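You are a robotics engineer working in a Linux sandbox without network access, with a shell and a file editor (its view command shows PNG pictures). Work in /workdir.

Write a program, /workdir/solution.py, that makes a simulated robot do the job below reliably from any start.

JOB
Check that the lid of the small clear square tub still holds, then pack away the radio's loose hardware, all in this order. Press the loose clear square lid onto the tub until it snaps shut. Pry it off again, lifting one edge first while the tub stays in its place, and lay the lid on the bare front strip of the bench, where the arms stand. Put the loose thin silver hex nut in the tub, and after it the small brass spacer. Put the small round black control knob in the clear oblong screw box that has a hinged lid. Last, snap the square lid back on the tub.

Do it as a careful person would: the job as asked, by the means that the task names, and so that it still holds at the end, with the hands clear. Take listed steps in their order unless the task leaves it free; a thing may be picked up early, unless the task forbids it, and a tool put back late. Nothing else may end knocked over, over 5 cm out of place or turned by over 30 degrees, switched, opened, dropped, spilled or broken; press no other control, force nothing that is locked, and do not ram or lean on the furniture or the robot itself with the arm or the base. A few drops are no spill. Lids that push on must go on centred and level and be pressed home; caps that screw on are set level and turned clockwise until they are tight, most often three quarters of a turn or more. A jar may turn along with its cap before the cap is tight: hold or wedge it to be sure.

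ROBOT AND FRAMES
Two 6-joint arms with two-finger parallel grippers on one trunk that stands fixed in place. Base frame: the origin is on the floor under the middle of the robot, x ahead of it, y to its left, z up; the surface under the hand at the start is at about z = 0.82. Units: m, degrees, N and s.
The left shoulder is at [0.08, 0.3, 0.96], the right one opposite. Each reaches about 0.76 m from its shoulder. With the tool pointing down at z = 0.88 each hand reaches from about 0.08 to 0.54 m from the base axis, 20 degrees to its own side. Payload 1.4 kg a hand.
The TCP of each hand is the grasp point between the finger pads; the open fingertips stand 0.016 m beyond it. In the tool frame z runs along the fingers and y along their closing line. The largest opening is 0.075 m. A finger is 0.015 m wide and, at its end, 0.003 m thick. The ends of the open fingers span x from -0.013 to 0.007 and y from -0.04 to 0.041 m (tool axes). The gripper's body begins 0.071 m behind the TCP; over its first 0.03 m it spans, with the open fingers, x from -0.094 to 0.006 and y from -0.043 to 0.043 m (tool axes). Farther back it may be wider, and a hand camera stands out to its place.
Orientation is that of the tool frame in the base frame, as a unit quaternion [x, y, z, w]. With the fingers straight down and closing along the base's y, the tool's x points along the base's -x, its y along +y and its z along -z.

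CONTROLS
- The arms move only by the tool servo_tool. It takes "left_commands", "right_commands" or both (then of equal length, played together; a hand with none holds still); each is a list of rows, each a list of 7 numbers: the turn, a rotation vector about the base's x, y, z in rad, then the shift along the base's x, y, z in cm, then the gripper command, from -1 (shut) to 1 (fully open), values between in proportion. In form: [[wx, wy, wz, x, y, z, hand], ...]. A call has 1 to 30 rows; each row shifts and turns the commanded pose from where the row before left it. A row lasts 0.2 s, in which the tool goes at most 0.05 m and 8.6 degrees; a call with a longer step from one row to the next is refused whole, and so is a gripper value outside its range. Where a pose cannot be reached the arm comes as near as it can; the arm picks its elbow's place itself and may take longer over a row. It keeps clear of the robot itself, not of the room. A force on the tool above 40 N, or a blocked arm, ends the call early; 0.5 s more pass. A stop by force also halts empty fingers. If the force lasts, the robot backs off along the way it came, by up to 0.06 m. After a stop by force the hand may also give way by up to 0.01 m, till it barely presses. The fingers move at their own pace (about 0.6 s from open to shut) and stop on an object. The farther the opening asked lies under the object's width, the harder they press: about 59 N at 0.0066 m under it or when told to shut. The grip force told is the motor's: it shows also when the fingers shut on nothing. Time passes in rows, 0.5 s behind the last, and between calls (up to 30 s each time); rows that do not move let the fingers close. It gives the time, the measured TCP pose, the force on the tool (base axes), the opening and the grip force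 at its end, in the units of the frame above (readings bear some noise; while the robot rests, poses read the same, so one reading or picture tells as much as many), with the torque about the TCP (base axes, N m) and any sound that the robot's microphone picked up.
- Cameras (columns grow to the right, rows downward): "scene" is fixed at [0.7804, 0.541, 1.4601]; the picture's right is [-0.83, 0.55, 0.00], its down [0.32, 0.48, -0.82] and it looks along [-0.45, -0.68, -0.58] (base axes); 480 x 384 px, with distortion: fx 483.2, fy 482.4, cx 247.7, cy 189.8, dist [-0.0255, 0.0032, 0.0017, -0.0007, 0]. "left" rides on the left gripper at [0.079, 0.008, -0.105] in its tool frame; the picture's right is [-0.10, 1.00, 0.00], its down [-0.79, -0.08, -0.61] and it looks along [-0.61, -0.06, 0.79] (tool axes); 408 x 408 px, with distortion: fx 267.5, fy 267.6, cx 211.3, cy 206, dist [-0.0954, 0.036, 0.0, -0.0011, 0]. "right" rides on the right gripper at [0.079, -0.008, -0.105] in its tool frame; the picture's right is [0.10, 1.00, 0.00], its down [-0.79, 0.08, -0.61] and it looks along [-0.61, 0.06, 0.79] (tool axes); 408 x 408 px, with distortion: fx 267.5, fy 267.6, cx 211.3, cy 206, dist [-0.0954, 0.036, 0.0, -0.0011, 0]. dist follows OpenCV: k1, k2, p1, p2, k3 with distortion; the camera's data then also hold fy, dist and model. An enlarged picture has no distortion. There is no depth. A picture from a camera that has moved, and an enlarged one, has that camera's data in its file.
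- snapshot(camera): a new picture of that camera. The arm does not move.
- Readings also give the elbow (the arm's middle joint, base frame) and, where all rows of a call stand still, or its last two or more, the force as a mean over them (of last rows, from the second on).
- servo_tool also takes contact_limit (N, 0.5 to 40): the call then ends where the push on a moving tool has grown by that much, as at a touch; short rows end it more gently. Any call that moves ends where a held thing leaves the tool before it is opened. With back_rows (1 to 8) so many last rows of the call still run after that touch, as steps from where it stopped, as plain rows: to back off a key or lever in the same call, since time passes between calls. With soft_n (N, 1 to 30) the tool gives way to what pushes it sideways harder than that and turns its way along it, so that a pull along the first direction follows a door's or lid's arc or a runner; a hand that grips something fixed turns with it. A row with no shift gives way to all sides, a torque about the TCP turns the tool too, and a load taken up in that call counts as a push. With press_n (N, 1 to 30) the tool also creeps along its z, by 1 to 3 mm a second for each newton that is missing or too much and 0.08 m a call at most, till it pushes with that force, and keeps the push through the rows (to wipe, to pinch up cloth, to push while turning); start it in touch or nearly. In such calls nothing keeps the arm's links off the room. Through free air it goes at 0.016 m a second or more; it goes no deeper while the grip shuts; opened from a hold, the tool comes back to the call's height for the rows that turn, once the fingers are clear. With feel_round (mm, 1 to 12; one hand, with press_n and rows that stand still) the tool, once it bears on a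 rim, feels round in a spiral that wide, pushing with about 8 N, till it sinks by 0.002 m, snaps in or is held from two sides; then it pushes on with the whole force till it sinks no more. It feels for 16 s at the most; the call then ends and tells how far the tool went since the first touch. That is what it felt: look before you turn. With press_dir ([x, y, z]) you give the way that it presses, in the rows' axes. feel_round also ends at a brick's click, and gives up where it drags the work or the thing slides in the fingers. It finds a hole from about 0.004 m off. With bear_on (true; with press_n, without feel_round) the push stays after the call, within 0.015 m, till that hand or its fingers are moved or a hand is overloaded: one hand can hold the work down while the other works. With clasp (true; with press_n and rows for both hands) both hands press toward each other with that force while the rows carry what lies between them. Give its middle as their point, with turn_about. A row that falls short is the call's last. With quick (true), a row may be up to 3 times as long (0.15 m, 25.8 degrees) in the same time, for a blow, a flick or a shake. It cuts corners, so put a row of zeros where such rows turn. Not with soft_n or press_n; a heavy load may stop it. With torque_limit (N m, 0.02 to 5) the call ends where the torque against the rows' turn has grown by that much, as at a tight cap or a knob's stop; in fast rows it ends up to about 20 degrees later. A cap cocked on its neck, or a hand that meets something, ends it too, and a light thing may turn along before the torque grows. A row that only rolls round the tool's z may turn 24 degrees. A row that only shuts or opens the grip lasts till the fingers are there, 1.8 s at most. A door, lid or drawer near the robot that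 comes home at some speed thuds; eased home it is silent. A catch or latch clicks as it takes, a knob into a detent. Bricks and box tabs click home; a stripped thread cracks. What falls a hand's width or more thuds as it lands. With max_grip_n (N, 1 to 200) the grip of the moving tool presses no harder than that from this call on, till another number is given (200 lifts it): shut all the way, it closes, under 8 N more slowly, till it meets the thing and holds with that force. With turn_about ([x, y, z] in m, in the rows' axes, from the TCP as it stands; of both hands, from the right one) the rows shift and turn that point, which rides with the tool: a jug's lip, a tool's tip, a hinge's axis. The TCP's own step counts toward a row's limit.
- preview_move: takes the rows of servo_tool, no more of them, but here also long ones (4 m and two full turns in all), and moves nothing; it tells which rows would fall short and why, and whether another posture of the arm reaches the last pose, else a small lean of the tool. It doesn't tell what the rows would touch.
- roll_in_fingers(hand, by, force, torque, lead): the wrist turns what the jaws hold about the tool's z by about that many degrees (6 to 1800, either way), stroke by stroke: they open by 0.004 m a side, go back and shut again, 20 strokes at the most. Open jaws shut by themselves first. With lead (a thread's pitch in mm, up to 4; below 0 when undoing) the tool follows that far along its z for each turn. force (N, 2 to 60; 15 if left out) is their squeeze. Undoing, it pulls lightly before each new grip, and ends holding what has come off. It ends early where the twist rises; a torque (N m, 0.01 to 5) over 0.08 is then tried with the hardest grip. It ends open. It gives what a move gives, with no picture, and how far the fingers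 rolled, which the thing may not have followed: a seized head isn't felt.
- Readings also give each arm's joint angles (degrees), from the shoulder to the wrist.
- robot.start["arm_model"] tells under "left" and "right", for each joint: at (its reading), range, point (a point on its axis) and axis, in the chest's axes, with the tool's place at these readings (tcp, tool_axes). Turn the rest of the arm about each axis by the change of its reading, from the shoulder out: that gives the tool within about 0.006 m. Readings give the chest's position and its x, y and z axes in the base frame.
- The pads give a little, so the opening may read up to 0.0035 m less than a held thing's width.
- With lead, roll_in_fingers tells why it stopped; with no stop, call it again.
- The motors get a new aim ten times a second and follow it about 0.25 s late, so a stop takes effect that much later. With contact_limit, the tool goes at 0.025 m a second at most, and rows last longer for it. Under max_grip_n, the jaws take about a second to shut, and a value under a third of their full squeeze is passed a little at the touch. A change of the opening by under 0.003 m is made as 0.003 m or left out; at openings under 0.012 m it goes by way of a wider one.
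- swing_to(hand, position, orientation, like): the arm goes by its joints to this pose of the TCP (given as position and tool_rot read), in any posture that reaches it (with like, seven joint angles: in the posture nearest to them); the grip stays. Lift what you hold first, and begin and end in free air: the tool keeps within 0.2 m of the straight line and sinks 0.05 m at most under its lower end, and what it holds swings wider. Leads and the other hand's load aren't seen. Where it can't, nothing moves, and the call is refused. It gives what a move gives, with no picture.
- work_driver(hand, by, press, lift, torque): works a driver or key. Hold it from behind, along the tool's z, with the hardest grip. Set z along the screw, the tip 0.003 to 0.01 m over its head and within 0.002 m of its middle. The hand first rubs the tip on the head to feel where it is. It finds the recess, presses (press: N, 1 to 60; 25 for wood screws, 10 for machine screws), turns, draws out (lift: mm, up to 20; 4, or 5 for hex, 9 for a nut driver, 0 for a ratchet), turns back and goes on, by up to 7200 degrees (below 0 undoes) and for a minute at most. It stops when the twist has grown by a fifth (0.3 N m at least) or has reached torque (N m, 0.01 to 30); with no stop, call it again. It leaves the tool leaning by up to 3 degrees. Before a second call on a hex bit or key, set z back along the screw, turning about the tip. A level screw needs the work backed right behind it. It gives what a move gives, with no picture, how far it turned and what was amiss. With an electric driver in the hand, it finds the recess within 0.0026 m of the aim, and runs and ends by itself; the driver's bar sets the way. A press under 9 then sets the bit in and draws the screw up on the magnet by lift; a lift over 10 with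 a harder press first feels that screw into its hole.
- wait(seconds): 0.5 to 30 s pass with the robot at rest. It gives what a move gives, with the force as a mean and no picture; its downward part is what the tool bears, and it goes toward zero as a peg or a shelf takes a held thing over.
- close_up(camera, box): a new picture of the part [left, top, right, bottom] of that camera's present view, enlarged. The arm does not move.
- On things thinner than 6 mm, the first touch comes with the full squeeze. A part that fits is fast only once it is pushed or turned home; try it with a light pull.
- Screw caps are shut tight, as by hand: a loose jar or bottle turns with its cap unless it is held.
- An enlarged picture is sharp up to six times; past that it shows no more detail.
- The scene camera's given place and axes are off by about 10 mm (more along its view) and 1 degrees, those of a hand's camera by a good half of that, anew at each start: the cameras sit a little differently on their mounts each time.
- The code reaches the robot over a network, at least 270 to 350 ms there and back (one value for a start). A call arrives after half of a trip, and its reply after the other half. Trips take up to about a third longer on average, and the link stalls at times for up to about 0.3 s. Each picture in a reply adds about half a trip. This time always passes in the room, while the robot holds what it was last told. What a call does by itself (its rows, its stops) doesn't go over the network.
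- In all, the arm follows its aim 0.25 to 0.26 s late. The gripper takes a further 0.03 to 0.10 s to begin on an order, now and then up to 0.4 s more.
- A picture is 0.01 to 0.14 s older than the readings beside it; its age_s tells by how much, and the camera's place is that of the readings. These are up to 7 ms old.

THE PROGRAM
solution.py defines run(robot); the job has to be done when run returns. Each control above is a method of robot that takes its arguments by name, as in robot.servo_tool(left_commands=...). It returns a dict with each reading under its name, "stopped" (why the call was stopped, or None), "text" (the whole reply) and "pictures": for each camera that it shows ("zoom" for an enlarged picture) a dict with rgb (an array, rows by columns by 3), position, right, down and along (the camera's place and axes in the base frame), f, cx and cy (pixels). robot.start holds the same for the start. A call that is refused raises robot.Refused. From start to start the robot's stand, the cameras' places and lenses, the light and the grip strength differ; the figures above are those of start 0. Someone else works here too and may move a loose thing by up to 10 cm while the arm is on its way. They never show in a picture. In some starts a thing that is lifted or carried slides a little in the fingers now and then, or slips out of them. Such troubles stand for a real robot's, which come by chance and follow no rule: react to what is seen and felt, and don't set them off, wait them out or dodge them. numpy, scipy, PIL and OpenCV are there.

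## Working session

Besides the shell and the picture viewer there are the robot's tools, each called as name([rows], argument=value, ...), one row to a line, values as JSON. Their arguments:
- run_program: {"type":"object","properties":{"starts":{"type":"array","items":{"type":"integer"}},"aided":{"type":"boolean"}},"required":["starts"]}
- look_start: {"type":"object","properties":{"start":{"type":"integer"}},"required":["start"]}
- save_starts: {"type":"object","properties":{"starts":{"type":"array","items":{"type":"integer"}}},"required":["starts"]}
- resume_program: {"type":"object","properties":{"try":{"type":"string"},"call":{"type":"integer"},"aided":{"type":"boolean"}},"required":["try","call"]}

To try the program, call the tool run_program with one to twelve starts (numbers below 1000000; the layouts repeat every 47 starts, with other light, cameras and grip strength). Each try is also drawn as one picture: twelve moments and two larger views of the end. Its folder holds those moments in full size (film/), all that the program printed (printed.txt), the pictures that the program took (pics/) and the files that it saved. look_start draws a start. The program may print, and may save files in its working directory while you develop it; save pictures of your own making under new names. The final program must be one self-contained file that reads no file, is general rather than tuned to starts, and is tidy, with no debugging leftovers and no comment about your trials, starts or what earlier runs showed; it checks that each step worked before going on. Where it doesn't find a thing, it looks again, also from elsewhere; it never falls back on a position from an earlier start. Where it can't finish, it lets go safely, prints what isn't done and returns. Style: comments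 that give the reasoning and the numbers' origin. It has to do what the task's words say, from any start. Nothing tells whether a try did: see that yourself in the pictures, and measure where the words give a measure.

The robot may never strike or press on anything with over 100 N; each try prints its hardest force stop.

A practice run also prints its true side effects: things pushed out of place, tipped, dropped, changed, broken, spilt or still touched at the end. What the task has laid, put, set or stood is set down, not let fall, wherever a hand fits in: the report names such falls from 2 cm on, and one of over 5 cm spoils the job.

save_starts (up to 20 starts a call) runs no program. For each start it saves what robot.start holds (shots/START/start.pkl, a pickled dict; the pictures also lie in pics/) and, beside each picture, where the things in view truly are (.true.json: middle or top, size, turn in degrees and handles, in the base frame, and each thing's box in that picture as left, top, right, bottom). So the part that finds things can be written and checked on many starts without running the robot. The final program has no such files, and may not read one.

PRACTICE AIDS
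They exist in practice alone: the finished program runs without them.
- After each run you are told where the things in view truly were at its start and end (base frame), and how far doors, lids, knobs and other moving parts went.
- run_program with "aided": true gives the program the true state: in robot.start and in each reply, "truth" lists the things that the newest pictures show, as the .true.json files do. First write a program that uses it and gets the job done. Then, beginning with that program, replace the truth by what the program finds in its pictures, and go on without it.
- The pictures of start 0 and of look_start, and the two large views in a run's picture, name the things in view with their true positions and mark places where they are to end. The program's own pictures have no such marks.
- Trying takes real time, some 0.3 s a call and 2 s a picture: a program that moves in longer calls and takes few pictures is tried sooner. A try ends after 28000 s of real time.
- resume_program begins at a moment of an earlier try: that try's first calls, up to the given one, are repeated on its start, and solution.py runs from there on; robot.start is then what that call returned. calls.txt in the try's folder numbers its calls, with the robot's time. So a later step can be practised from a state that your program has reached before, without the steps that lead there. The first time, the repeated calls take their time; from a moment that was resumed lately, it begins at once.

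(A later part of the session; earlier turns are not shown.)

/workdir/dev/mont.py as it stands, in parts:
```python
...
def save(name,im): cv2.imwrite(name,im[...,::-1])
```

run_program(starts=[920001,920002,920003,920004,920005,920006,920007,920008,920009,920010,920011,507])

```text
start 920001: the program ran to its end; ended at 469 s after 246 calls; force stops 0; side effects: none; picture: runs/068_start920001/film.png
truly, at the start (base frame, m): clear nut tub middle [0.47, -0.04, 0.832], turned -90.0 degrees; thin hex nut middle [0.495, -0.22, 0.821], turned -90.0 degrees; brass spacer middle [0.515, 0.08, 0.823], turned -90.0 degrees; spare control knob middle [0.59, 0.14, 0.827], turned -90.0 degrees; clear screw box middle [0.773, -0.014, 0.834], turned -72.0 degrees; clear tub lid middle [0.4, 0.08, 0.822], turned -90.0 degrees; black AA cell middle [0.605, 0.41, 0.829], turned 2.0 degrees; tester's sliding jaw middle [0.634, 0.286, 0.842], slid to -0.0 (shut 0.0, open 0.006); purple AA cell middle [0.605, 0.43, 0.829], turned 0.0 degrees; cell tester middle [0.649, 0.32, 0.833], turned -90.0 degrees; orange AA cell middle [0.605, 0.45, 0.829], turned -2.0 degrees; blue cell tray middle [0.605, 0.46, 0.827], turned -90.0 degrees; red AA cell middle [0.605, 0.47, 0.829], turned 2.0 degrees; battery pack middle [0.655, -0.207, 0.829], turned -89.0 degrees; blue AA cell middle [0.605, 0.49, 0.829], turned 0.0 degrees; back cover middle [0.66, -0.216, 0.824], turned -89.0 degrees
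truly, at the end (base frame, m): clear nut tub middle [0.469, -0.038, 0.832], turned -88.0 degrees; thin hex nut middle [0.457, -0.037, 0.822], turned -120.0 degrees; brass spacer middle [0.482, -0.037, 0.824], turned -87.0 degrees; spare control knob middle [0.783, -0.013, 0.832], turned -115.0 degrees; clear screw box middle [0.773, -0.014, 0.834], turned -72.0 degrees; black AA cell middle [0.605, 0.41, 0.829], turned 2.0 degrees; purple AA cell middle [0.605, 0.43, 0.829], turned 0.0 degrees; orange AA cell middle [0.605, 0.45, 0.829], turned -2.0 degrees; blue cell tray middle [0.605, 0.46, 0.827], turned -90.0 degrees; red AA cell middle [0.605, 0.47, 0.829], turned 2.0 degrees; blue AA cell middle [0.605, 0.49, 0.829], turned 0.0 degrees; green AA cell middle [0.605, 0.51, 0.829], turned -2.0 degrees; tester's sliding jaw middle [0.634, 0.286, 0.842], slid to -0.0 (shut 0.0, open 0.006); cell tester middle [0.649, 0.32, 0.833], turned -90.0 degrees; clear tub lid middle [0.469, -0.038, 0.843], turned -178.0 degrees; battery pack middle [0.655, -0.207, 0.829], turned -89.0 degrees
truly, parts that move: tester's sliding jaw slides from 0 (shut) to 6 (open) mm: -0 at the start, -0 to -0 on the way, -0 at the end; clear screw box lid turns from 0 (shut) to 175 (open) degrees: 95 at the start, 95 to 95 on the way, 95 at the end
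All done.

start 920002: the program ran to its end; ended at 448 s after 249 calls; force stops 0; side effects: none; picture: runs/068_start920002/film.png
truly, at the start (base frame, m): clear nut tub middle [0.42, -0.04, 0.832], turned -90.0 degrees; thin hex nut middle [0.445, -0.22, 0.821], turned -90.0 degrees; brass spacer middle [0.465, 0.08, 0.823], turned -90.0 degrees; spare control knob middle [0.54, 0.14, 0.827], turned -90.0 degrees; clear screw box middle [0.723, -0.014, 0.834], turned -72.0 degrees; cell tester middle [0.599, 0.32, 0.833], turned -90.0 degrees; blue cell tray middle [0.555, 0.46, 0.827], turned -90.0 degrees; clear tub lid middle [0.35, 0.08, 0.822], turned -90.0 degrees; red AA cell middle [0.555, 0.47, 0.829], turned 2.0 degrees; battery pack middle [0.605, -0.207, 0.829], turned -89.0 degrees; back cover middle [0.61, -0.216, 0.824], turned -89.0 degrees; blue AA cell middle [0.555, 0.49, 0.829], turned 0.0 degrees; green AA cell middle [0.555, 0.51, 0.829], turned -2.0 degrees; precision screwdriver middle [0.685, -0.316, 0.825], turned -131.0 degrees; small hex driver middle [0.693, -0.372, 0.826], turned -154.0 degrees; green filter board middle [0.6, -0.53, 0.826], turned -82.0 degrees
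truly, at the end (base frame, m): clear nut tub middle [0.422, -0.043, 0.832], turned -92.0 degrees; thin hex nut middle [0.41, -0.043, 0.822], turned -122.0 degrees; brass spacer middle [0.422, -0.032, 0.824], turned 174.0 degrees; spare control knob middle [0.733, -0.023, 0.832], turned -22.0 degrees; clear screw box middle [0.723, -0.013, 0.834], turned -72.0 degrees; tester's sliding jaw middle [0.584, 0.286, 0.842], slid to -0.0 (shut 0.0, open 0.006); cell tester middle [0.599, 0.32, 0.833], turned -90.0 degrees; clear tub lid middle [0.422, -0.043, 0.843], turned -92.0 degrees; battery pack middle [0.605, -0.207, 0.829], turned -89.0 degrees; back cover middle [0.61, -0.216, 0.824], turned -89.0 degrees; green filter board middle [0.6, -0.53, 0.826], turned -82.0 degrees; steel dish middle [0.55, -0.635, 0.834], turned -90.0 degrees; small hex driver middle [0.693, -0.372, 0.826], turned -154.0 degrees; precision screwdriver middle [0.685, -0.316, 0.825], turned -131.0 degrees
truly, parts that move: tester's sliding jaw slides from 0 (shut) to 6 (open) mm: -0 at the start, -0 to -0 on the way, -0 at the end; clear screw box lid turns from 0 (shut) to 175 (open) degrees: 95 at the start, 95 to 95 on the way, 95 at the end
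All done.

start 920003: the program ran to its end; ended at 418 s after 234 calls; force stops 0; side effects: none; picture: runs/068_start920003/film.png
truly, at the start (base frame, m): clear nut tub middle [0.37, -0.09, 0.832], turned -90.0 degrees; thin hex nut middle [0.395, -0.27, 0.821], turned -90.0 degrees; brass spacer middle [0.415, 0.03, 0.823], turned -90.0 degrees; spare control knob middle [0.49, 0.09, 0.827], turned -90.0 degrees; clear screw box middle [0.673, -0.064, 0.834], turned -72.0 degrees; tester's sliding jaw middle [0.534, 0.236, 0.842], slid to -0.0 (shut 0.0, open 0.006); orange AA cell middle [0.505, 0.4, 0.829], turned -2.0 degrees; cell tester middle [0.549, 0.27, 0.833], turned -90.0 degrees; blue cell tray middle [0.505, 0.41, 0.827], turned -90.0 degrees; red AA cell middle [0.505, 0.42, 0.829], turned 2.0 degrees; battery pack middle [0.555, -0.257, 0.829], turned -89.0 degrees; back cover middle [0.56, -0.266, 0.824], turned -89.0 degrees; blue AA cell middle [0.505, 0.44, 0.829], turned 0.0 degrees; green AA cell middle [0.505, 0.46, 0.829], turned -2.0 degrees; precision screwdriver middle [0.635, -0.366, 0.825], turned -131.0 degrees; open radio middle [0.56, -0.094, 0.845], turned -90.0 degrees
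truly, at the end (base frame, m): clear nut tub middle [0.372, -0.095, 0.832], turned -93.0 degrees; thin hex nut middle [0.357, -0.097, 0.822], turned -121.0 degrees; brass spacer middle [0.378, -0.084, 0.824], turned -94.0 degrees; spare control knob middle [0.673, -0.091, 0.831], turned 64.0 degrees; clear screw box middle [0.673, -0.064, 0.834], turned -72.0 degrees; tester's sliding jaw middle [0.534, 0.236, 0.842], slid to -0.0 (shut 0.0, open 0.006); cell tester middle [0.549, 0.27, 0.833], turned -90.0 degrees; clear tub lid middle [0.372, -0.095, 0.843], turned -93.0 degrees; battery pack middle [0.555, -0.257, 0.829], turned -89.0 degrees; back cover middle [0.56, -0.266, 0.824], turned -89.0 degrees; precision screwdriver middle [0.635, -0.366, 0.825], turned -131.0 degrees; small hex driver middle [0.643, -0.422, 0.826], turned -154.0 degrees; green filter board middle [0.55, -0.58, 0.826], turned -82.0 degrees; open radio middle [0.56, -0.094, 0.845], turned -90.0 degrees; silicone work mat middle [0.618, -0.158, 0.822], turned -87.0 degrees; steel dish middle [0.5, -0.685, 0.834], turned -90.0 degrees
truly, parts that move: tester's sliding jaw slides from 0 (shut) to 6 (open) mm: -0 at the start, -0 to -0 on the way, -0 at the end; scale's tare key slides from 0 (shut) to 2 (open) mm: -0 at the start, -0 to -0 on the way, -0 at the end; clear screw box lid turns from 0 (shut) to 175 (open) degrees: 95 at the start, 95 to 95 on the way, 95 at the end
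All done.

start 920004: the program ran to its end; ended at 437 s after 244 calls; force stops 0; side effects: none; picture: runs/068_start920004/film.png
truly, at the start (base frame, m): clear nut tub middle [0.42, -0.09, 0.832], turned -90.0 degrees; thin hex nut middle [0.445, -0.27, 0.821], turned -90.0 degrees; brass spacer middle [0.465, 0.03, 0.823], turned -90.0 degrees; spare control knob middle [0.54, 0.09, 0.827], turned -90.0 degrees; clear screw box middle [0.723, -0.064, 0.834], turned -72.0 degrees; black AA cell middle [0.555, 0.36, 0.829], turned 2.0 degrees; blue cell tray middle [0.555, 0.41, 0.827], turned -90.0 degrees; tester's sliding jaw middle [0.584, 0.236, 0.842], slid to -0.0 (shut 0.0, open 0.006); cell tester middle [0.599, 0.27, 0.833], turned -90.0 degrees; battery pack middle [0.605, -0.257, 0.829], turned -89.0 degrees; back cover middle [0.61, -0.266, 0.824], turned -89.0 degrees; green AA cell middle [0.555, 0.46, 0.829], turned -2.0 degrees; clear tub lid middle [0.35, 0.03, 0.822], turned -90.0 degrees; precision screwdriver middle [0.685, -0.366, 0.825], turned -131.0 degrees; open radio middle [0.61, -0.094, 0.845], turned -90.0 degrees; small hex driver middle [0.693, -0.422, 0.826], turned -154.0 degrees
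truly, at the end (base frame, m): clear nut tub middle [0.421, -0.089, 0.832], turned -91.0 degrees; thin hex nut middle [0.409, -0.089, 0.822], turned -121.0 degrees; brass spacer middle [0.428, -0.086, 0.824], turned -89.0 degrees; spare control knob middle [0.711, -0.047, 0.83], turned -93.0 degrees; clear screw box middle [0.723, -0.064, 0.834], turned -72.0 degrees; clear tub lid middle [0.421, -0.089, 0.843], turned -91.0 degrees; tester's sliding jaw middle [0.584, 0.236, 0.842], slid to -0.0 (shut 0.0, open 0.006); cell tester middle [0.599, 0.27, 0.833], turned -90.0 degrees; battery pack middle [0.605, -0.257, 0.829], turned -89.0 degrees; back cover middle [0.61, -0.266, 0.824], turned -89.0 degrees; green filter board middle [0.6, -0.58, 0.826], turned -82.0 degrees; precision screwdriver middle [0.685, -0.366, 0.825], turned -131.0 degrees; small hex driver middle [0.693, -0.422, 0.826], turned -154.0 degrees; open radio middle [0.61, -0.094, 0.845], turned -90.0 degrees; steel dish middle [0.55, -0.685, 0.834], turned -90.0 degrees; silicone work mat middle [0.668, -0.158, 0.822], turned -87.0 degrees
truly, parts that move: tester's sliding jaw slides from 0 (shut) to 6 (open) mm: -0 at the start, -0 to -0 on the way, -0 at the end; clear screw box lid turns from 0 (shut) to 175 (open) degrees: 95 at the start, 95 to 95 on the way, 95 at the end
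All done.

start 920005: the program ran to its end; ended at 484 s after 259 calls; force stops 0; side effects: none; picture: runs/068_start920005/film.png
truly, at the start (base frame, m): clear nut tub middle [0.42, 0.01, 0.832], turned -90.0 degrees; thin hex nut middle [0.445, -0.17, 0.821], turned -90.0 degrees; brass spacer middle [0.465, 0.13, 0.823], turned -90.0 degrees; spare control knob middle [0.54, 0.19, 0.827], turned -90.0 degrees; clear screw box middle [0.723, 0.036, 0.834], turned -72.0 degrees; clear tub lid middle [0.35, 0.13, 0.822], turned -90.0 degrees; tester's sliding jaw middle [0.584, 0.336, 0.842], slid to -0.0 (shut 0.0, open 0.006); cell tester middle [0.599, 0.37, 0.833], turned -90.0 degrees; black AA cell middle [0.555, 0.46, 0.829], turned 2.0 degrees; purple AA cell middle [0.555, 0.48, 0.829], turned 0.0 degrees; orange AA cell middle [0.555, 0.5, 0.829], turned -2.0 degrees; back cover middle [0.61, -0.166, 0.824], turned -89.0 degrees; battery pack middle [0.605, -0.157, 0.829], turned -89.0 degrees; blue cell tray middle [0.555, 0.51, 0.827], turned -90.0 degrees; red AA cell middle [0.555, 0.52, 0.829], turned 2.0 degrees; green filter board middle [0.6, -0.48, 0.826], turned -82.0 degrees
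truly, at the end (base frame, m): clear nut tub middle [0.422, 0.006, 0.832], turned -92.0 degrees; thin hex nut middle [0.409, 0.01, 0.822], turned -122.0 degrees; brass spacer middle [0.421, -0.006, 0.824], turned 177.0 degrees; spare control knob middle [0.746, 0.015, 0.831], turned 155.0 degrees; clear screw box middle [0.723, 0.037, 0.834], turned -72.0 degrees; black AA cell middle [0.555, 0.46, 0.829], turned 2.0 degrees; tester's sliding jaw middle [0.584, 0.336, 0.842], slid to -0.0 (shut 0.0, open 0.006); purple AA cell middle [0.555, 0.48, 0.829], turned 0.0 degrees; orange AA cell middle [0.555, 0.5, 0.829], turned -2.0 degrees; blue cell tray middle [0.555, 0.51, 0.827], turned -90.0 degrees; cell tester middle [0.599, 0.37, 0.833], turned -90.0 degrees; red AA cell middle [0.555, 0.52, 0.829], turned 2.0 degrees; blue AA cell middle [0.555, 0.54, 0.829], turned 0.0 degrees; green filter board middle [0.6, -0.48, 0.826], turned -82.0 degrees; green AA cell middle [0.555, 0.56, 0.829], turned -2.0 degrees; steel dish middle [0.55, -0.585, 0.834], turned -90.0 degrees
truly, parts that move: tester's sliding jaw slides from 0 (shut) to 6 (open) mm: -0 at the start, -0 to -0 on the way, -0 at the end; clear screw box lid turns from 0 (shut) to 175 (open) degrees: 95 at the start, 95 to 95 on the way, 95 at the end
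Trouble while trying to put the nut in the tub: stopped in row 6 (right hand): the held thing left the tool; the commanded pose is now the measured one.
All done.

start 920006: the program ran to its end; ended at 442 s after 245 calls; force stops 0; side effects: none; picture: runs/068_start920006/film.png
truly, at the start (base frame, m): clear nut tub middle [0.47, -0.04, 0.832], turned -90.0 degrees; thin hex nut middle [0.495, -0.22, 0.821], turned -90.0 degrees; brass spacer middle [0.515, 0.08, 0.823], turned -90.0 degrees; spare control knob middle [0.59, 0.14, 0.827], turned -90.0 degrees; clear screw box middle [0.773, -0.014, 0.834], turned -72.0 degrees; clear tub lid middle [0.4, 0.08, 0.822], turned -90.0 degrees; tester's sliding jaw middle [0.634, 0.286, 0.842], slid to -0.0 (shut 0.0, open 0.006); black AA cell middle [0.605, 0.41, 0.829], turned 2.0 degrees; purple AA cell middle [0.605, 0.43, 0.829], turned 0.0 degrees; cell tester middle [0.649, 0.32, 0.833], turned -90.0 degrees; orange AA cell middle [0.605, 0.45, 0.829], turned -2.0 degrees; blue cell tray middle [0.605, 0.46, 0.827], turned -90.0 degrees; red AA cell middle [0.605, 0.47, 0.829], turned 2.0 degrees; battery pack middle [0.655, -0.207, 0.829], turned -89.0 degrees; back cover middle [0.66, -0.216, 0.824], turned -89.0 degrees; blue AA cell middle [0.605, 0.49, 0.829], turned 0.0 degrees
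truly, at the end (base frame, m): clear nut tub middle [0.47, -0.045, 0.832], turned -97.0 degrees; thin hex nut middle [0.462, -0.041, 0.822], turned -120.0 degrees; brass spacer middle [0.486, -0.045, 0.824], turned -98.0 degrees; spare control knob middle [0.786, 0.002, 0.831], turned -40.0 degrees; clear screw box middle [0.774, -0.013, 0.834], turned -73.0 degrees; black AA cell middle [0.605, 0.41, 0.829], turned 2.0 degrees; purple AA cell middle [0.605, 0.43, 0.829], turned 0.0 degrees; orange AA cell middle [0.605, 0.45, 0.829], turned -2.0 degrees; blue cell tray middle [0.605, 0.46, 0.827], turned -90.0 degrees; red AA cell middle [0.605, 0.47, 0.829], turned 2.0 degrees; blue AA cell middle [0.605, 0.49, 0.829], turned 0.0 degrees; tester's sliding jaw middle [0.634, 0.286, 0.842], slid to -0.0 (shut 0.0, open 0.006); green AA cell middle [0.605, 0.51, 0.829], turned -2.0 degrees; clear tub lid middle [0.47, -0.045, 0.843], turned -98.0 degrees; cell tester middle [0.649, 0.32, 0.833], turned -90.0 degrees; battery pack middle [0.655, -0.207, 0.829], turned -89.0 degrees
truly, parts that move: tester's sliding jaw slides from 0 (shut) to 6 (open) mm: -0 at the start, -0 to -0 on the way, -0 at the end; clear screw box lid turns from 0 (shut) to 175 (open) degrees: 95 at the start, 95 to 95 on the way, 95 at the end
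All done.

start 920007: the program ran to its end; ended at 413 s after 235 calls; force stops 0; side effects: none; picture: runs/068_start920007/film.png
truly, at the start (base frame, m): clear nut tub middle [0.42, -0.04, 0.832], turned -90.0 degrees; thin hex nut middle [0.445, -0.22, 0.821], turned -90.0 degrees; brass spacer middle [0.465, 0.08, 0.823], turned -90.0 degrees; spare control knob middle [0.54, 0.14, 0.827], turned -90.0 degrees; clear screw box middle [0.723, -0.014, 0.834], turned -72.0 degrees; tester's sliding jaw middle [0.584, 0.286, 0.842], slid to -0.0 (shut 0.0, open 0.006); cell tester middle [0.599, 0.32, 0.833], turned -90.0 degrees; clear tub lid middle [0.35, 0.08, 0.822], turned -90.0 degrees; battery pack middle [0.605, -0.207, 0.829], turned -89.0 degrees; blue cell tray middle [0.555, 0.46, 0.827], turned -90.0 degrees; back cover middle [0.61, -0.216, 0.824], turned -89.0 degrees; red AA cell middle [0.555, 0.47, 0.829], turned 2.0 degrees; precision screwdriver middle [0.685, -0.316, 0.825], turned -131.0 degrees; small hex driver middle [0.693, -0.372, 0.826], turned -154.0 degrees; green filter board middle [0.6, -0.53, 0.826], turned -82.0 degrees; open radio middle [0.61, -0.044, 0.845], turned -90.0 degrees
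truly, at the end (base frame, m): clear nut tub middle [0.418, -0.039, 0.832], turned -92.0 degrees; thin hex nut middle [0.405, -0.044, 0.822], turned -122.0 degrees; brass spacer middle [0.419, -0.031, 0.824], turned 178.0 degrees; spare control knob middle [0.73, -0.004, 0.83], turned -116.0 degrees; clear screw box middle [0.723, -0.014, 0.834], turned -72.0 degrees; tester's sliding jaw middle [0.584, 0.286, 0.842], slid to -0.0 (shut 0.0, open 0.006); cell tester middle [0.599, 0.32, 0.833], turned -90.0 degrees; clear tub lid middle [0.418, -0.039, 0.843], turned -91.0 degrees; battery pack middle [0.605, -0.207, 0.829], turned -89.0 degrees; back cover middle [0.61, -0.216, 0.824], turned -89.0 degrees; green filter board middle [0.6, -0.53, 0.826], turned -82.0 degrees; steel dish middle [0.55, -0.635, 0.834], turned -90.0 degrees; small hex driver middle [0.693, -0.372, 0.826], turned -154.0 degrees; precision screwdriver middle [0.685, -0.316, 0.825], turned -131.0 degrees
truly, parts that move: tester's sliding jaw slides from 0 (shut) to 6 (open) mm: -0 at the start, -0 to -0 on the way, -0 at the end; clear screw box lid turns from 0 (shut) to 175 (open) degrees: 95 at the start, 95 to 95 on the way, 95 at the end
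All done.

start 920008: the program ran to its end; ended at 461 s after 266 calls; force stops 0; side effects: none; picture: runs/068_start920008/film.png
truly, at the start (base frame, m): clear nut tub middle [0.42, 0.01, 0.832], turned -90.0 degrees; thin hex nut middle [0.445, -0.17, 0.821], turned -90.0 degrees; brass spacer middle [0.465, 0.13, 0.823], turned -90.0 degrees; spare control knob middle [0.54, 0.19, 0.827], turned -90.0 degrees; clear screw box middle [0.723, 0.036, 0.834], turned -72.0 degrees; clear tub lid middle [0.35, 0.13, 0.822], turned -90.0 degrees; tester's sliding jaw middle [0.584, 0.336, 0.842], slid to -0.0 (shut 0.0, open 0.006); cell tester middle [0.599, 0.37, 0.833], turned -90.0 degrees; purple AA cell middle [0.555, 0.48, 0.829], turned 0.0 degrees; back cover middle [0.61, -0.166, 0.824], turned -89.0 degrees; battery pack middle [0.605, -0.157, 0.829], turned -89.0 degrees; orange AA cell middle [0.555, 0.5, 0.829], turned -2.0 degrees; blue cell tray middle [0.555, 0.51, 0.827], turned -90.0 degrees; green filter board middle [0.6, -0.48, 0.826], turned -82.0 degrees; small hex driver middle [0.693, -0.322, 0.826], turned -154.0 degrees; precision screwdriver middle [0.685, -0.266, 0.825], turned -131.0 degrees
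truly, at the end (base frame, m): clear nut tub middle [0.419, 0.008, 0.832], turned -88.0 degrees; thin hex nut middle [0.407, 0.005, 0.822], turned -117.0 degrees; brass spacer middle [0.426, 0.014, 0.824], turned 2.0 degrees; spare control knob middle [0.733, 0.043, 0.832], turned -109.0 degrees; clear screw box middle [0.723, 0.036, 0.834], turned -72.0 degrees; tester's sliding jaw middle [0.584, 0.336, 0.842], slid to -0.0 (shut 0.0, open 0.006); cell tester middle [0.599, 0.37, 0.833], turned -90.0 degrees; green filter board middle [0.6, -0.48, 0.826], turned -82.0 degrees; steel dish middle [0.55, -0.585, 0.834], turned -90.0 degrees; clear tub lid middle [0.419, 0.008, 0.843], turned -178.0 degrees; battery pack middle [0.605, -0.157, 0.829], turned -89.0 degrees; back cover middle [0.61, -0.166, 0.824], turned -89.0 degrees; small hex driver middle [0.693, -0.322, 0.826], turned -154.0 degrees; precision screwdriver middle [0.685, -0.266, 0.825], turned -131.0 degrees; flux pen middle [0.642, -0.583, 0.826], turned 0.0 degrees; microfibre cloth middle [0.368, -0.782, 0.823], its own corners [[0.275, -0.684, 0.823], [0.269, -0.87, 0.823], [0.455, -0.877, 0.823], [0.461, -0.691, 0.823]], 100% lying open
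truly, parts that move: tester's sliding jaw slides from 0 (shut) to 6 (open) mm: -0 at the start, -0 to -0 on the way, -0 at the end; scale's tare key slides from 0 (shut) to 2 (open) mm: -0 at the start, -0 to -0 on the way, -0 at the end; clear screw box lid turns from 0 (shut) to 175 (open) degrees: 95 at the start, 95 to 95 on the way, 95 at the end
All done.

start 920009: the program ran to its end; ended at 443 s after 249 calls; force stops 0; side effects: none; picture: runs/068_start920009/film.png
truly, at the start (base frame, m): clear nut tub middle [0.47, -0.04, 0.832], turned -90.0 degrees; thin hex nut middle [0.495, -0.22, 0.821], turned -90.0 degrees; brass spacer middle [0.515, 0.08, 0.823], turned -90.0 degrees; spare control knob middle [0.59, 0.14, 0.827], turned -90.0 degrees; clear screw box middle [0.773, -0.014, 0.834], turned -72.0 degrees; clear tub lid middle [0.4, 0.08, 0.822], turned -90.0 degrees; black AA cell middle [0.605, 0.41, 0.829], turned 2.0 degrees; tester's sliding jaw middle [0.634, 0.286, 0.842], slid to -0.0 (shut 0.0, open 0.006); purple AA cell middle [0.605, 0.43, 0.829], turned 0.0 degrees; cell tester middle [0.649, 0.32, 0.833], turned -90.0 degrees; orange AA cell middle [0.605, 0.45, 0.829], turned -2.0 degrees; blue cell tray middle [0.605, 0.46, 0.827], turned -90.0 degrees; red AA cell middle [0.605, 0.47, 0.829], turned 2.0 degrees; battery pack middle [0.655, -0.207, 0.829], turned -89.0 degrees; back cover middle [0.66, -0.216, 0.824], turned -89.0 degrees; blue AA cell middle [0.605, 0.49, 0.829], turned 0.0 degrees
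truly, at the end (base frame, m): clear nut tub middle [0.523, -0.028, 0.832], turned -83.0 degrees; thin hex nut middle [0.535, -0.031, 0.822], turned -114.0 degrees; brass spacer middle [0.518, -0.022, 0.824], turned 7.0 degrees; spare control knob middle [0.779, 0.003, 0.832], turned 172.0 degrees; clear screw box middle [0.773, -0.013, 0.834], turned -72.0 degrees; black AA cell middle [0.605, 0.41, 0.829], turned 2.0 degrees; purple AA cell middle [0.605, 0.43, 0.829], turned 0.0 degrees; orange AA cell middle [0.605, 0.45, 0.829], turned -2.0 degrees; blue cell tray middle [0.605, 0.46, 0.827], turned -90.0 degrees; red AA cell middle [0.605, 0.47, 0.829], turned 2.0 degrees; blue AA cell middle [0.605, 0.49, 0.829], turned 0.0 degrees; tester's sliding jaw middle [0.634, 0.286, 0.842], slid to -0.0 (shut 0.0, open 0.006); green AA cell middle [0.605, 0.51, 0.829], turned -2.0 degrees; cell tester middle [0.649, 0.32, 0.833], turned -90.0 degrees; battery pack middle [0.655, -0.207, 0.829], turned -89.0 degrees; back cover middle [0.66, -0.216, 0.824], turned -89.0 degrees
truly, parts that move: tester's sliding jaw slides from 0 (shut) to 6 (open) mm: -0 at the start, -0 to -0 on the way, -0 at the end; clear screw box lid turns from 0 (shut) to 175 (open) degrees: 95 at the start, 95 to 95 on the way, 95 at the end
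All done.

start 920010: the program ran to its end; ended at 419 s after 234 calls; force stops 0; side effects: none; picture: runs/068_start920010/film.png
truly, at the start (base frame, m): clear nut tub middle [0.42, -0.04, 0.832], turned -90.0 degrees; thin hex nut middle [0.445, -0.22, 0.821], turned -90.0 degrees; brass spacer middle [0.465, 0.08, 0.823], turned -90.0 degrees; spare control knob middle [0.54, 0.14, 0.827], turned -90.0 degrees; clear screw box middle [0.723, -0.014, 0.834], turned -72.0 degrees; tester's sliding jaw middle [0.584, 0.286, 0.842], slid to -0.0 (shut 0.0, open 0.006); cell tester middle [0.599, 0.32, 0.833], turned -90.0 degrees; blue cell tray middle [0.555, 0.46, 0.827], turned -90.0 degrees; battery pack middle [0.605, -0.207, 0.829], turned -89.0 degrees; clear tub lid middle [0.35, 0.08, 0.822], turned -90.0 degrees; back cover middle [0.61, -0.216, 0.824], turned -89.0 degrees; precision screwdriver middle [0.685, -0.316, 0.825], turned -131.0 degrees; small hex driver middle [0.693, -0.372, 0.826], turned -154.0 degrees; green filter board middle [0.6, -0.53, 0.826], turned -82.0 degrees; open radio middle [0.61, -0.044, 0.845], turned -90.0 degrees; silver hex key middle [0.703, -0.157, 0.822], turned 71.0 degrees
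truly, at the end (base frame, m): clear nut tub middle [0.421, -0.048, 0.832], turned -96.0 degrees; thin hex nut middle [0.409, -0.051, 0.822], turned -121.0 degrees; brass spacer middle [0.427, -0.044, 0.824], turned -8.0 degrees; spare control knob middle [0.738, -0.038, 0.831], turned 121.0 degrees; clear screw box middle [0.723, -0.013, 0.834], turned -72.0 degrees; cell tester middle [0.599, 0.32, 0.833], turned -90.0 degrees; clear tub lid middle [0.421, -0.048, 0.843], turned -96.0 degrees; battery pack middle [0.605, -0.207, 0.829], turned -89.0 degrees; back cover middle [0.61, -0.216, 0.824], turned -89.0 degrees; green filter board middle [0.6, -0.53, 0.826], turned -82.0 degrees; steel dish middle [0.55, -0.635, 0.834], turned -90.0 degrees; small hex driver middle [0.693, -0.372, 0.826], turned -154.0 degrees; precision screwdriver middle [0.685, -0.316, 0.825], turned -131.0 degrees
truly, parts that move: tester's sliding jaw slides from 0 (shut) to 6 (open) mm: -0 at the start, -0 to -0 on the way, -0 at the end; scale's tare key slides from 0 (shut) to 2 (open) mm: -0 at the start, -0 to -0 on the way, -0 at the end; clear screw box lid turns from 0 (shut) to 175 (open) degrees: 95 at the start, 95 to 95 on the way, 95 at the end
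All done.

start 920011: the program ran to its end; ended at 459 s after 250 calls; force stops 0; side effects: none; picture: runs/068_start920011/film.png
truly, at the start (base frame, m): clear nut tub middle [0.47, -0.04, 0.832], turned -90.0 degrees; brass spacer middle [0.515, 0.08, 0.823], turned -90.0 degrees; spare control knob middle [0.59, 0.14, 0.827], turned -90.0 degrees; clear screw box middle [0.773, -0.014, 0.834], turned -72.0 degrees; clear tub lid middle [0.4, 0.08, 0.822], turned -90.0 degrees; tester's sliding jaw middle [0.634, 0.286, 0.842], slid to -0.0 (shut 0.0, open 0.006); cell tester middle [0.649, 0.32, 0.833], turned -90.0 degrees; blue cell tray middle [0.605, 0.46, 0.827], turned -90.0 degrees; battery pack middle [0.655, -0.207, 0.829], turned -89.0 degrees; back cover middle [0.66, -0.216, 0.824], turned -89.0 degrees; precision screwdriver middle [0.735, -0.316, 0.825], turned -131.0 degrees; small hex driver middle [0.743, -0.372, 0.826], turned -154.0 degrees; green filter board middle [0.65, -0.53, 0.826], turned -82.0 degrees; open radio middle [0.66, -0.044, 0.845], turned -90.0 degrees; silicone work mat middle [0.718, -0.108, 0.822], turned -87.0 degrees; silver hex key middle [0.753, -0.157, 0.822], turned 71.0 degrees
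truly, at the end (base frame, m): clear nut tub middle [0.469, -0.044, 0.832], turned -89.0 degrees; thin hex nut middle [0.457, -0.042, 0.822], turned -122.0 degrees; brass spacer middle [0.482, -0.044, 0.824], turned -89.0 degrees; spare control knob middle [0.768, -0.045, 0.832], turned 159.0 degrees; clear screw box middle [0.773, -0.014, 0.834], turned -72.0 degrees; tester's sliding jaw middle [0.634, 0.286, 0.842], slid to -0.0 (shut 0.0, open 0.006); clear tub lid middle [0.469, -0.044, 0.843], turned -90.0 degrees; cell tester middle [0.649, 0.32, 0.833], turned -90.0 degrees; green filter board middle [0.65, -0.53, 0.826], turned -82.0 degrees; battery pack middle [0.655, -0.207, 0.829], turned -89.0 degrees; back cover middle [0.66, -0.216, 0.824], turned -89.0 degrees; steel dish middle [0.6, -0.635, 0.834], turned -90.0 degrees; small hex driver middle [0.743, -0.372, 0.826], turned -154.0 degrees; precision screwdriver middle [0.735, -0.316, 0.825], turned -131.0 degrees
truly, parts that move: tester's sliding jaw slides from 0 (shut) to 6 (open) mm: -0 at the start, -0 to -0 on the way, -0 at the end; clear screw box lid turns from 0 (shut) to 175 (open) degrees: 95 at the start, 95 to 95 on the way, 95 at the end
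All done.

start 507: the program ran to its end; ended at 432 s after 244 calls; force stops 0; side effects: none; picture: runs/068_start507/film.png
truly, at the start (base frame, m): clear nut tub middle [0.47, -0.04, 0.832], turned -90.0 degrees; thin hex nut middle [0.495, -0.22, 0.821], turned -90.0 degrees; brass spacer middle [0.515, 0.08, 0.823], turned -90.0 degrees; spare control knob middle [0.59, 0.14, 0.827], turned -90.0 degrees; clear screw box middle [0.773, -0.014, 0.834], turned -72.0 degrees; clear tub lid middle [0.4, 0.08, 0.822], turned -90.0 degrees; black AA cell middle [0.605, 0.41, 0.829], turned 2.0 degrees; tester's sliding jaw middle [0.634, 0.286, 0.842], slid to -0.0 (shut 0.0, open 0.006); purple AA cell middle [0.605, 0.43, 0.829], turned 0.0 degrees; cell tester middle [0.649, 0.32, 0.833], turned -90.0 degrees; orange AA cell middle [0.605, 0.45, 0.829], turned -2.0 degrees; blue cell tray middle [0.605, 0.46, 0.827], turned -90.0 degrees; red AA cell middle [0.605, 0.47, 0.829], turned 2.0 degrees; battery pack middle [0.655, -0.207, 0.829], turned -89.0 degrees; back cover middle [0.66, -0.216, 0.824], turned -89.0 degrees; blue AA cell middle [0.605, 0.49, 0.829], turned 0.0 degrees
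truly, at the end (base frame, m): clear nut tub middle [0.463, -0.046, 0.832], turned -92.0 degrees; thin hex nut middle [0.452, -0.044, 0.822], turned -121.0 degrees; brass spacer middle [0.462, -0.057, 0.824], turned 177.0 degrees; spare control knob middle [0.755, 0.005, 0.83], turned 170.0 degrees; clear screw box middle [0.773, -0.014, 0.834], turned -72.0 degrees; black AA cell middle [0.605, 0.41, 0.829], turned 2.0 degrees; purple AA cell middle [0.605, 0.43, 0.829], turned 0.0 degrees; orange AA cell middle [0.605, 0.45, 0.829], turned -2.0 degrees; blue cell tray middle [0.605, 0.46, 0.827], turned -90.0 degrees; red AA cell middle [0.605, 0.47, 0.829], turned 2.0 degrees; blue AA cell middle [0.605, 0.49, 0.829], turned 0.0 degrees; green AA cell middle [0.605, 0.51, 0.829], turned -2.0 degrees; tester's sliding jaw middle [0.634, 0.286, 0.842], slid to -0.0 (shut 0.0, open 0.006); clear tub lid middle [0.463, -0.046, 0.843], turned -92.0 degrees; cell tester middle [0.649, 0.32, 0.833], turned -90.0 degrees; battery pack middle [0.655, -0.207, 0.829], turned -89.0 degrees
truly, parts that move: tester's sliding jaw slides from 0 (shut) to 6 (open) mm: -0 at the start, -0 to -0 on the way, -0 at the end; clear screw box lid turns from 0 (shut) to 175 (open) degrees: 95 at the start, 95 to 95 on the way, 95 at the end
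All done.
```

View /workdir/runs/068_start920009/film.png

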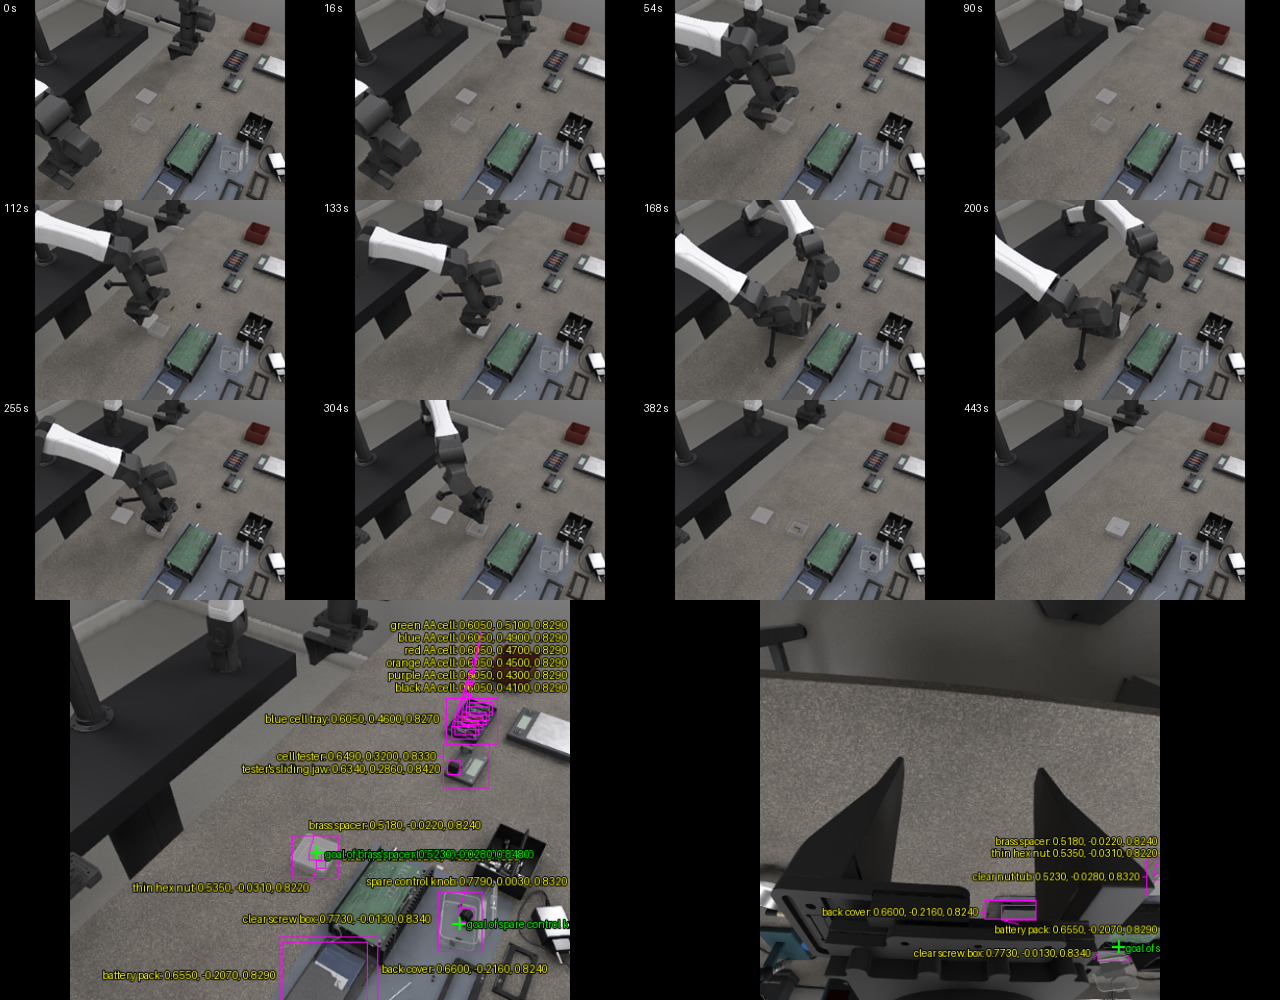

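```bash
cd /workdir && cp solution.py /tmp/solution_068.py && rm -rf /tmp/src_068 && cp -r src /tmp/src_068 && ls runs/068_start920009/pics | grep -v json | tr '\n' ' '; ls runs/068_start920009/film; cat runs/068_start920009/printed.txt
```

```text
000_left.png 000_right.png 000_scene.png 003_left.png 004_zoom.png 005_left.png 008_left.png 010_left.png 013_left.png 015_left.png 017_left.png 023_right.png 024_zoom.png 025_right.png 027_right.png 030_right.png 032_right.png 034_right.png 037_right.png 041_right.png 042_zoom.png 044_scene.png 045_zoom.png 046_zoom.png 048_zoom.png 049_zoom.png 054_right.png 055_zoom.png 067_right.png 068_zoom.png 069_zoom.png 072_right.png 073_zoom.png 075_right.png 076_zoom.png 093_right.png 094_zoom.png 098_left.png 099_zoom.png 103_left.png 105_right.png 106_zoom.png 109_right.png 142_left.png 147_zoom.png 152_right.png 153_zoom.png 164_right.png 165_zoom.png 175_right.png 176_zoom.png 177_right.png 178_zoom.png 183_left.png 184_zoom.png 198_left.png 199_zoom.png 208_left.png 209_zoom.png 210_left.png 211_zoom.png 213_zoom.png 215_zoom.png 219_left.png 220_zoom.png 229_zoom.png 238_zoom.png 241_right.png 242_zoom.png 252_right.png 253_zoom.png 255_right.png 256_zoom.png 281_right.png 282_zoom.png 00_0s.png
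01_16s.png
02_54s.png
03_90s.png
04_112s.png
05_133s.png
06_168s.png
07_200s.png
08_255s.png
09_304s.png
10_382s.png
11_443s.png
All done.
```

```bash
cd /workdir/runs/068_start920009 && sed -n 44,76p calls.txt | tr '\n' ';'; python3 - <<'E'
from PIL import Image, ImageDraw
ims=[('90s','film/03_90s.png'),('112s','film/04_112s.png'),('133s','film/05_133s.png'),('382s','film/10_382s.png')]
out=Image.new('RGB',(1280,720))
for i,(n,f) in enumerate(ims):
    im=Image.open(f).convert('RGB'); w,h=im.size
    c=im.crop((int(w*.25),int(h*.35),int(w*.75),int(h*.85))).resize((320,256)); ImageDraw.Draw(c).text((4,4),n,fill='yellow'); out.paste(c,(i*320,0))
for i,n in enumerate(['054_right','067_right','072_right','075_right']):
    c=Image.open(f'pics/{n}.png').convert('RGB').resize((320,320)); ImageDraw.Draw(c).text((4,4),n,fill='yellow'); out.paste(c,(i*320,260))
out.crop((0,0,1280,580)).save('/tmp/chk.png')
E
```

```text
44 95.0 s snapshot;45 95.7 s close_up;46 97.1 s servo_tool;47 98.3 s servo_tool;48 99.5 s servo_tool;49 100.7 s servo_tool;50 102.5 s servo_tool;51 104.1 s servo_tool;52 106.4 s servo_tool;53 108.1 s servo_tool;54 110.1 s servo_tool;55 110.4 s snapshot;56 111.3 s close_up;57 112.3 s close_up;58 114.8 s servo_tool;59 115.1 s snapshot;60 115.9 s close_up;61 117.8 s servo_tool;62 118.0 s snapshot;63 118.8 s close_up;64 120.4 s servo_tool;65 121.4 s servo_tool;66 122.5 s servo_tool;67 123.5 s servo_tool;68 124.6 s servo_tool;69 125.6 s servo_tool;70 126.6 s servo_tool;71 128.0 s servo_tool;72 129.4 s servo_tool;73 130.8 s servo_tool;74 132.8 s servo_tool;75 134.2 s servo_tool;76 135.8 s servo_tool;
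```

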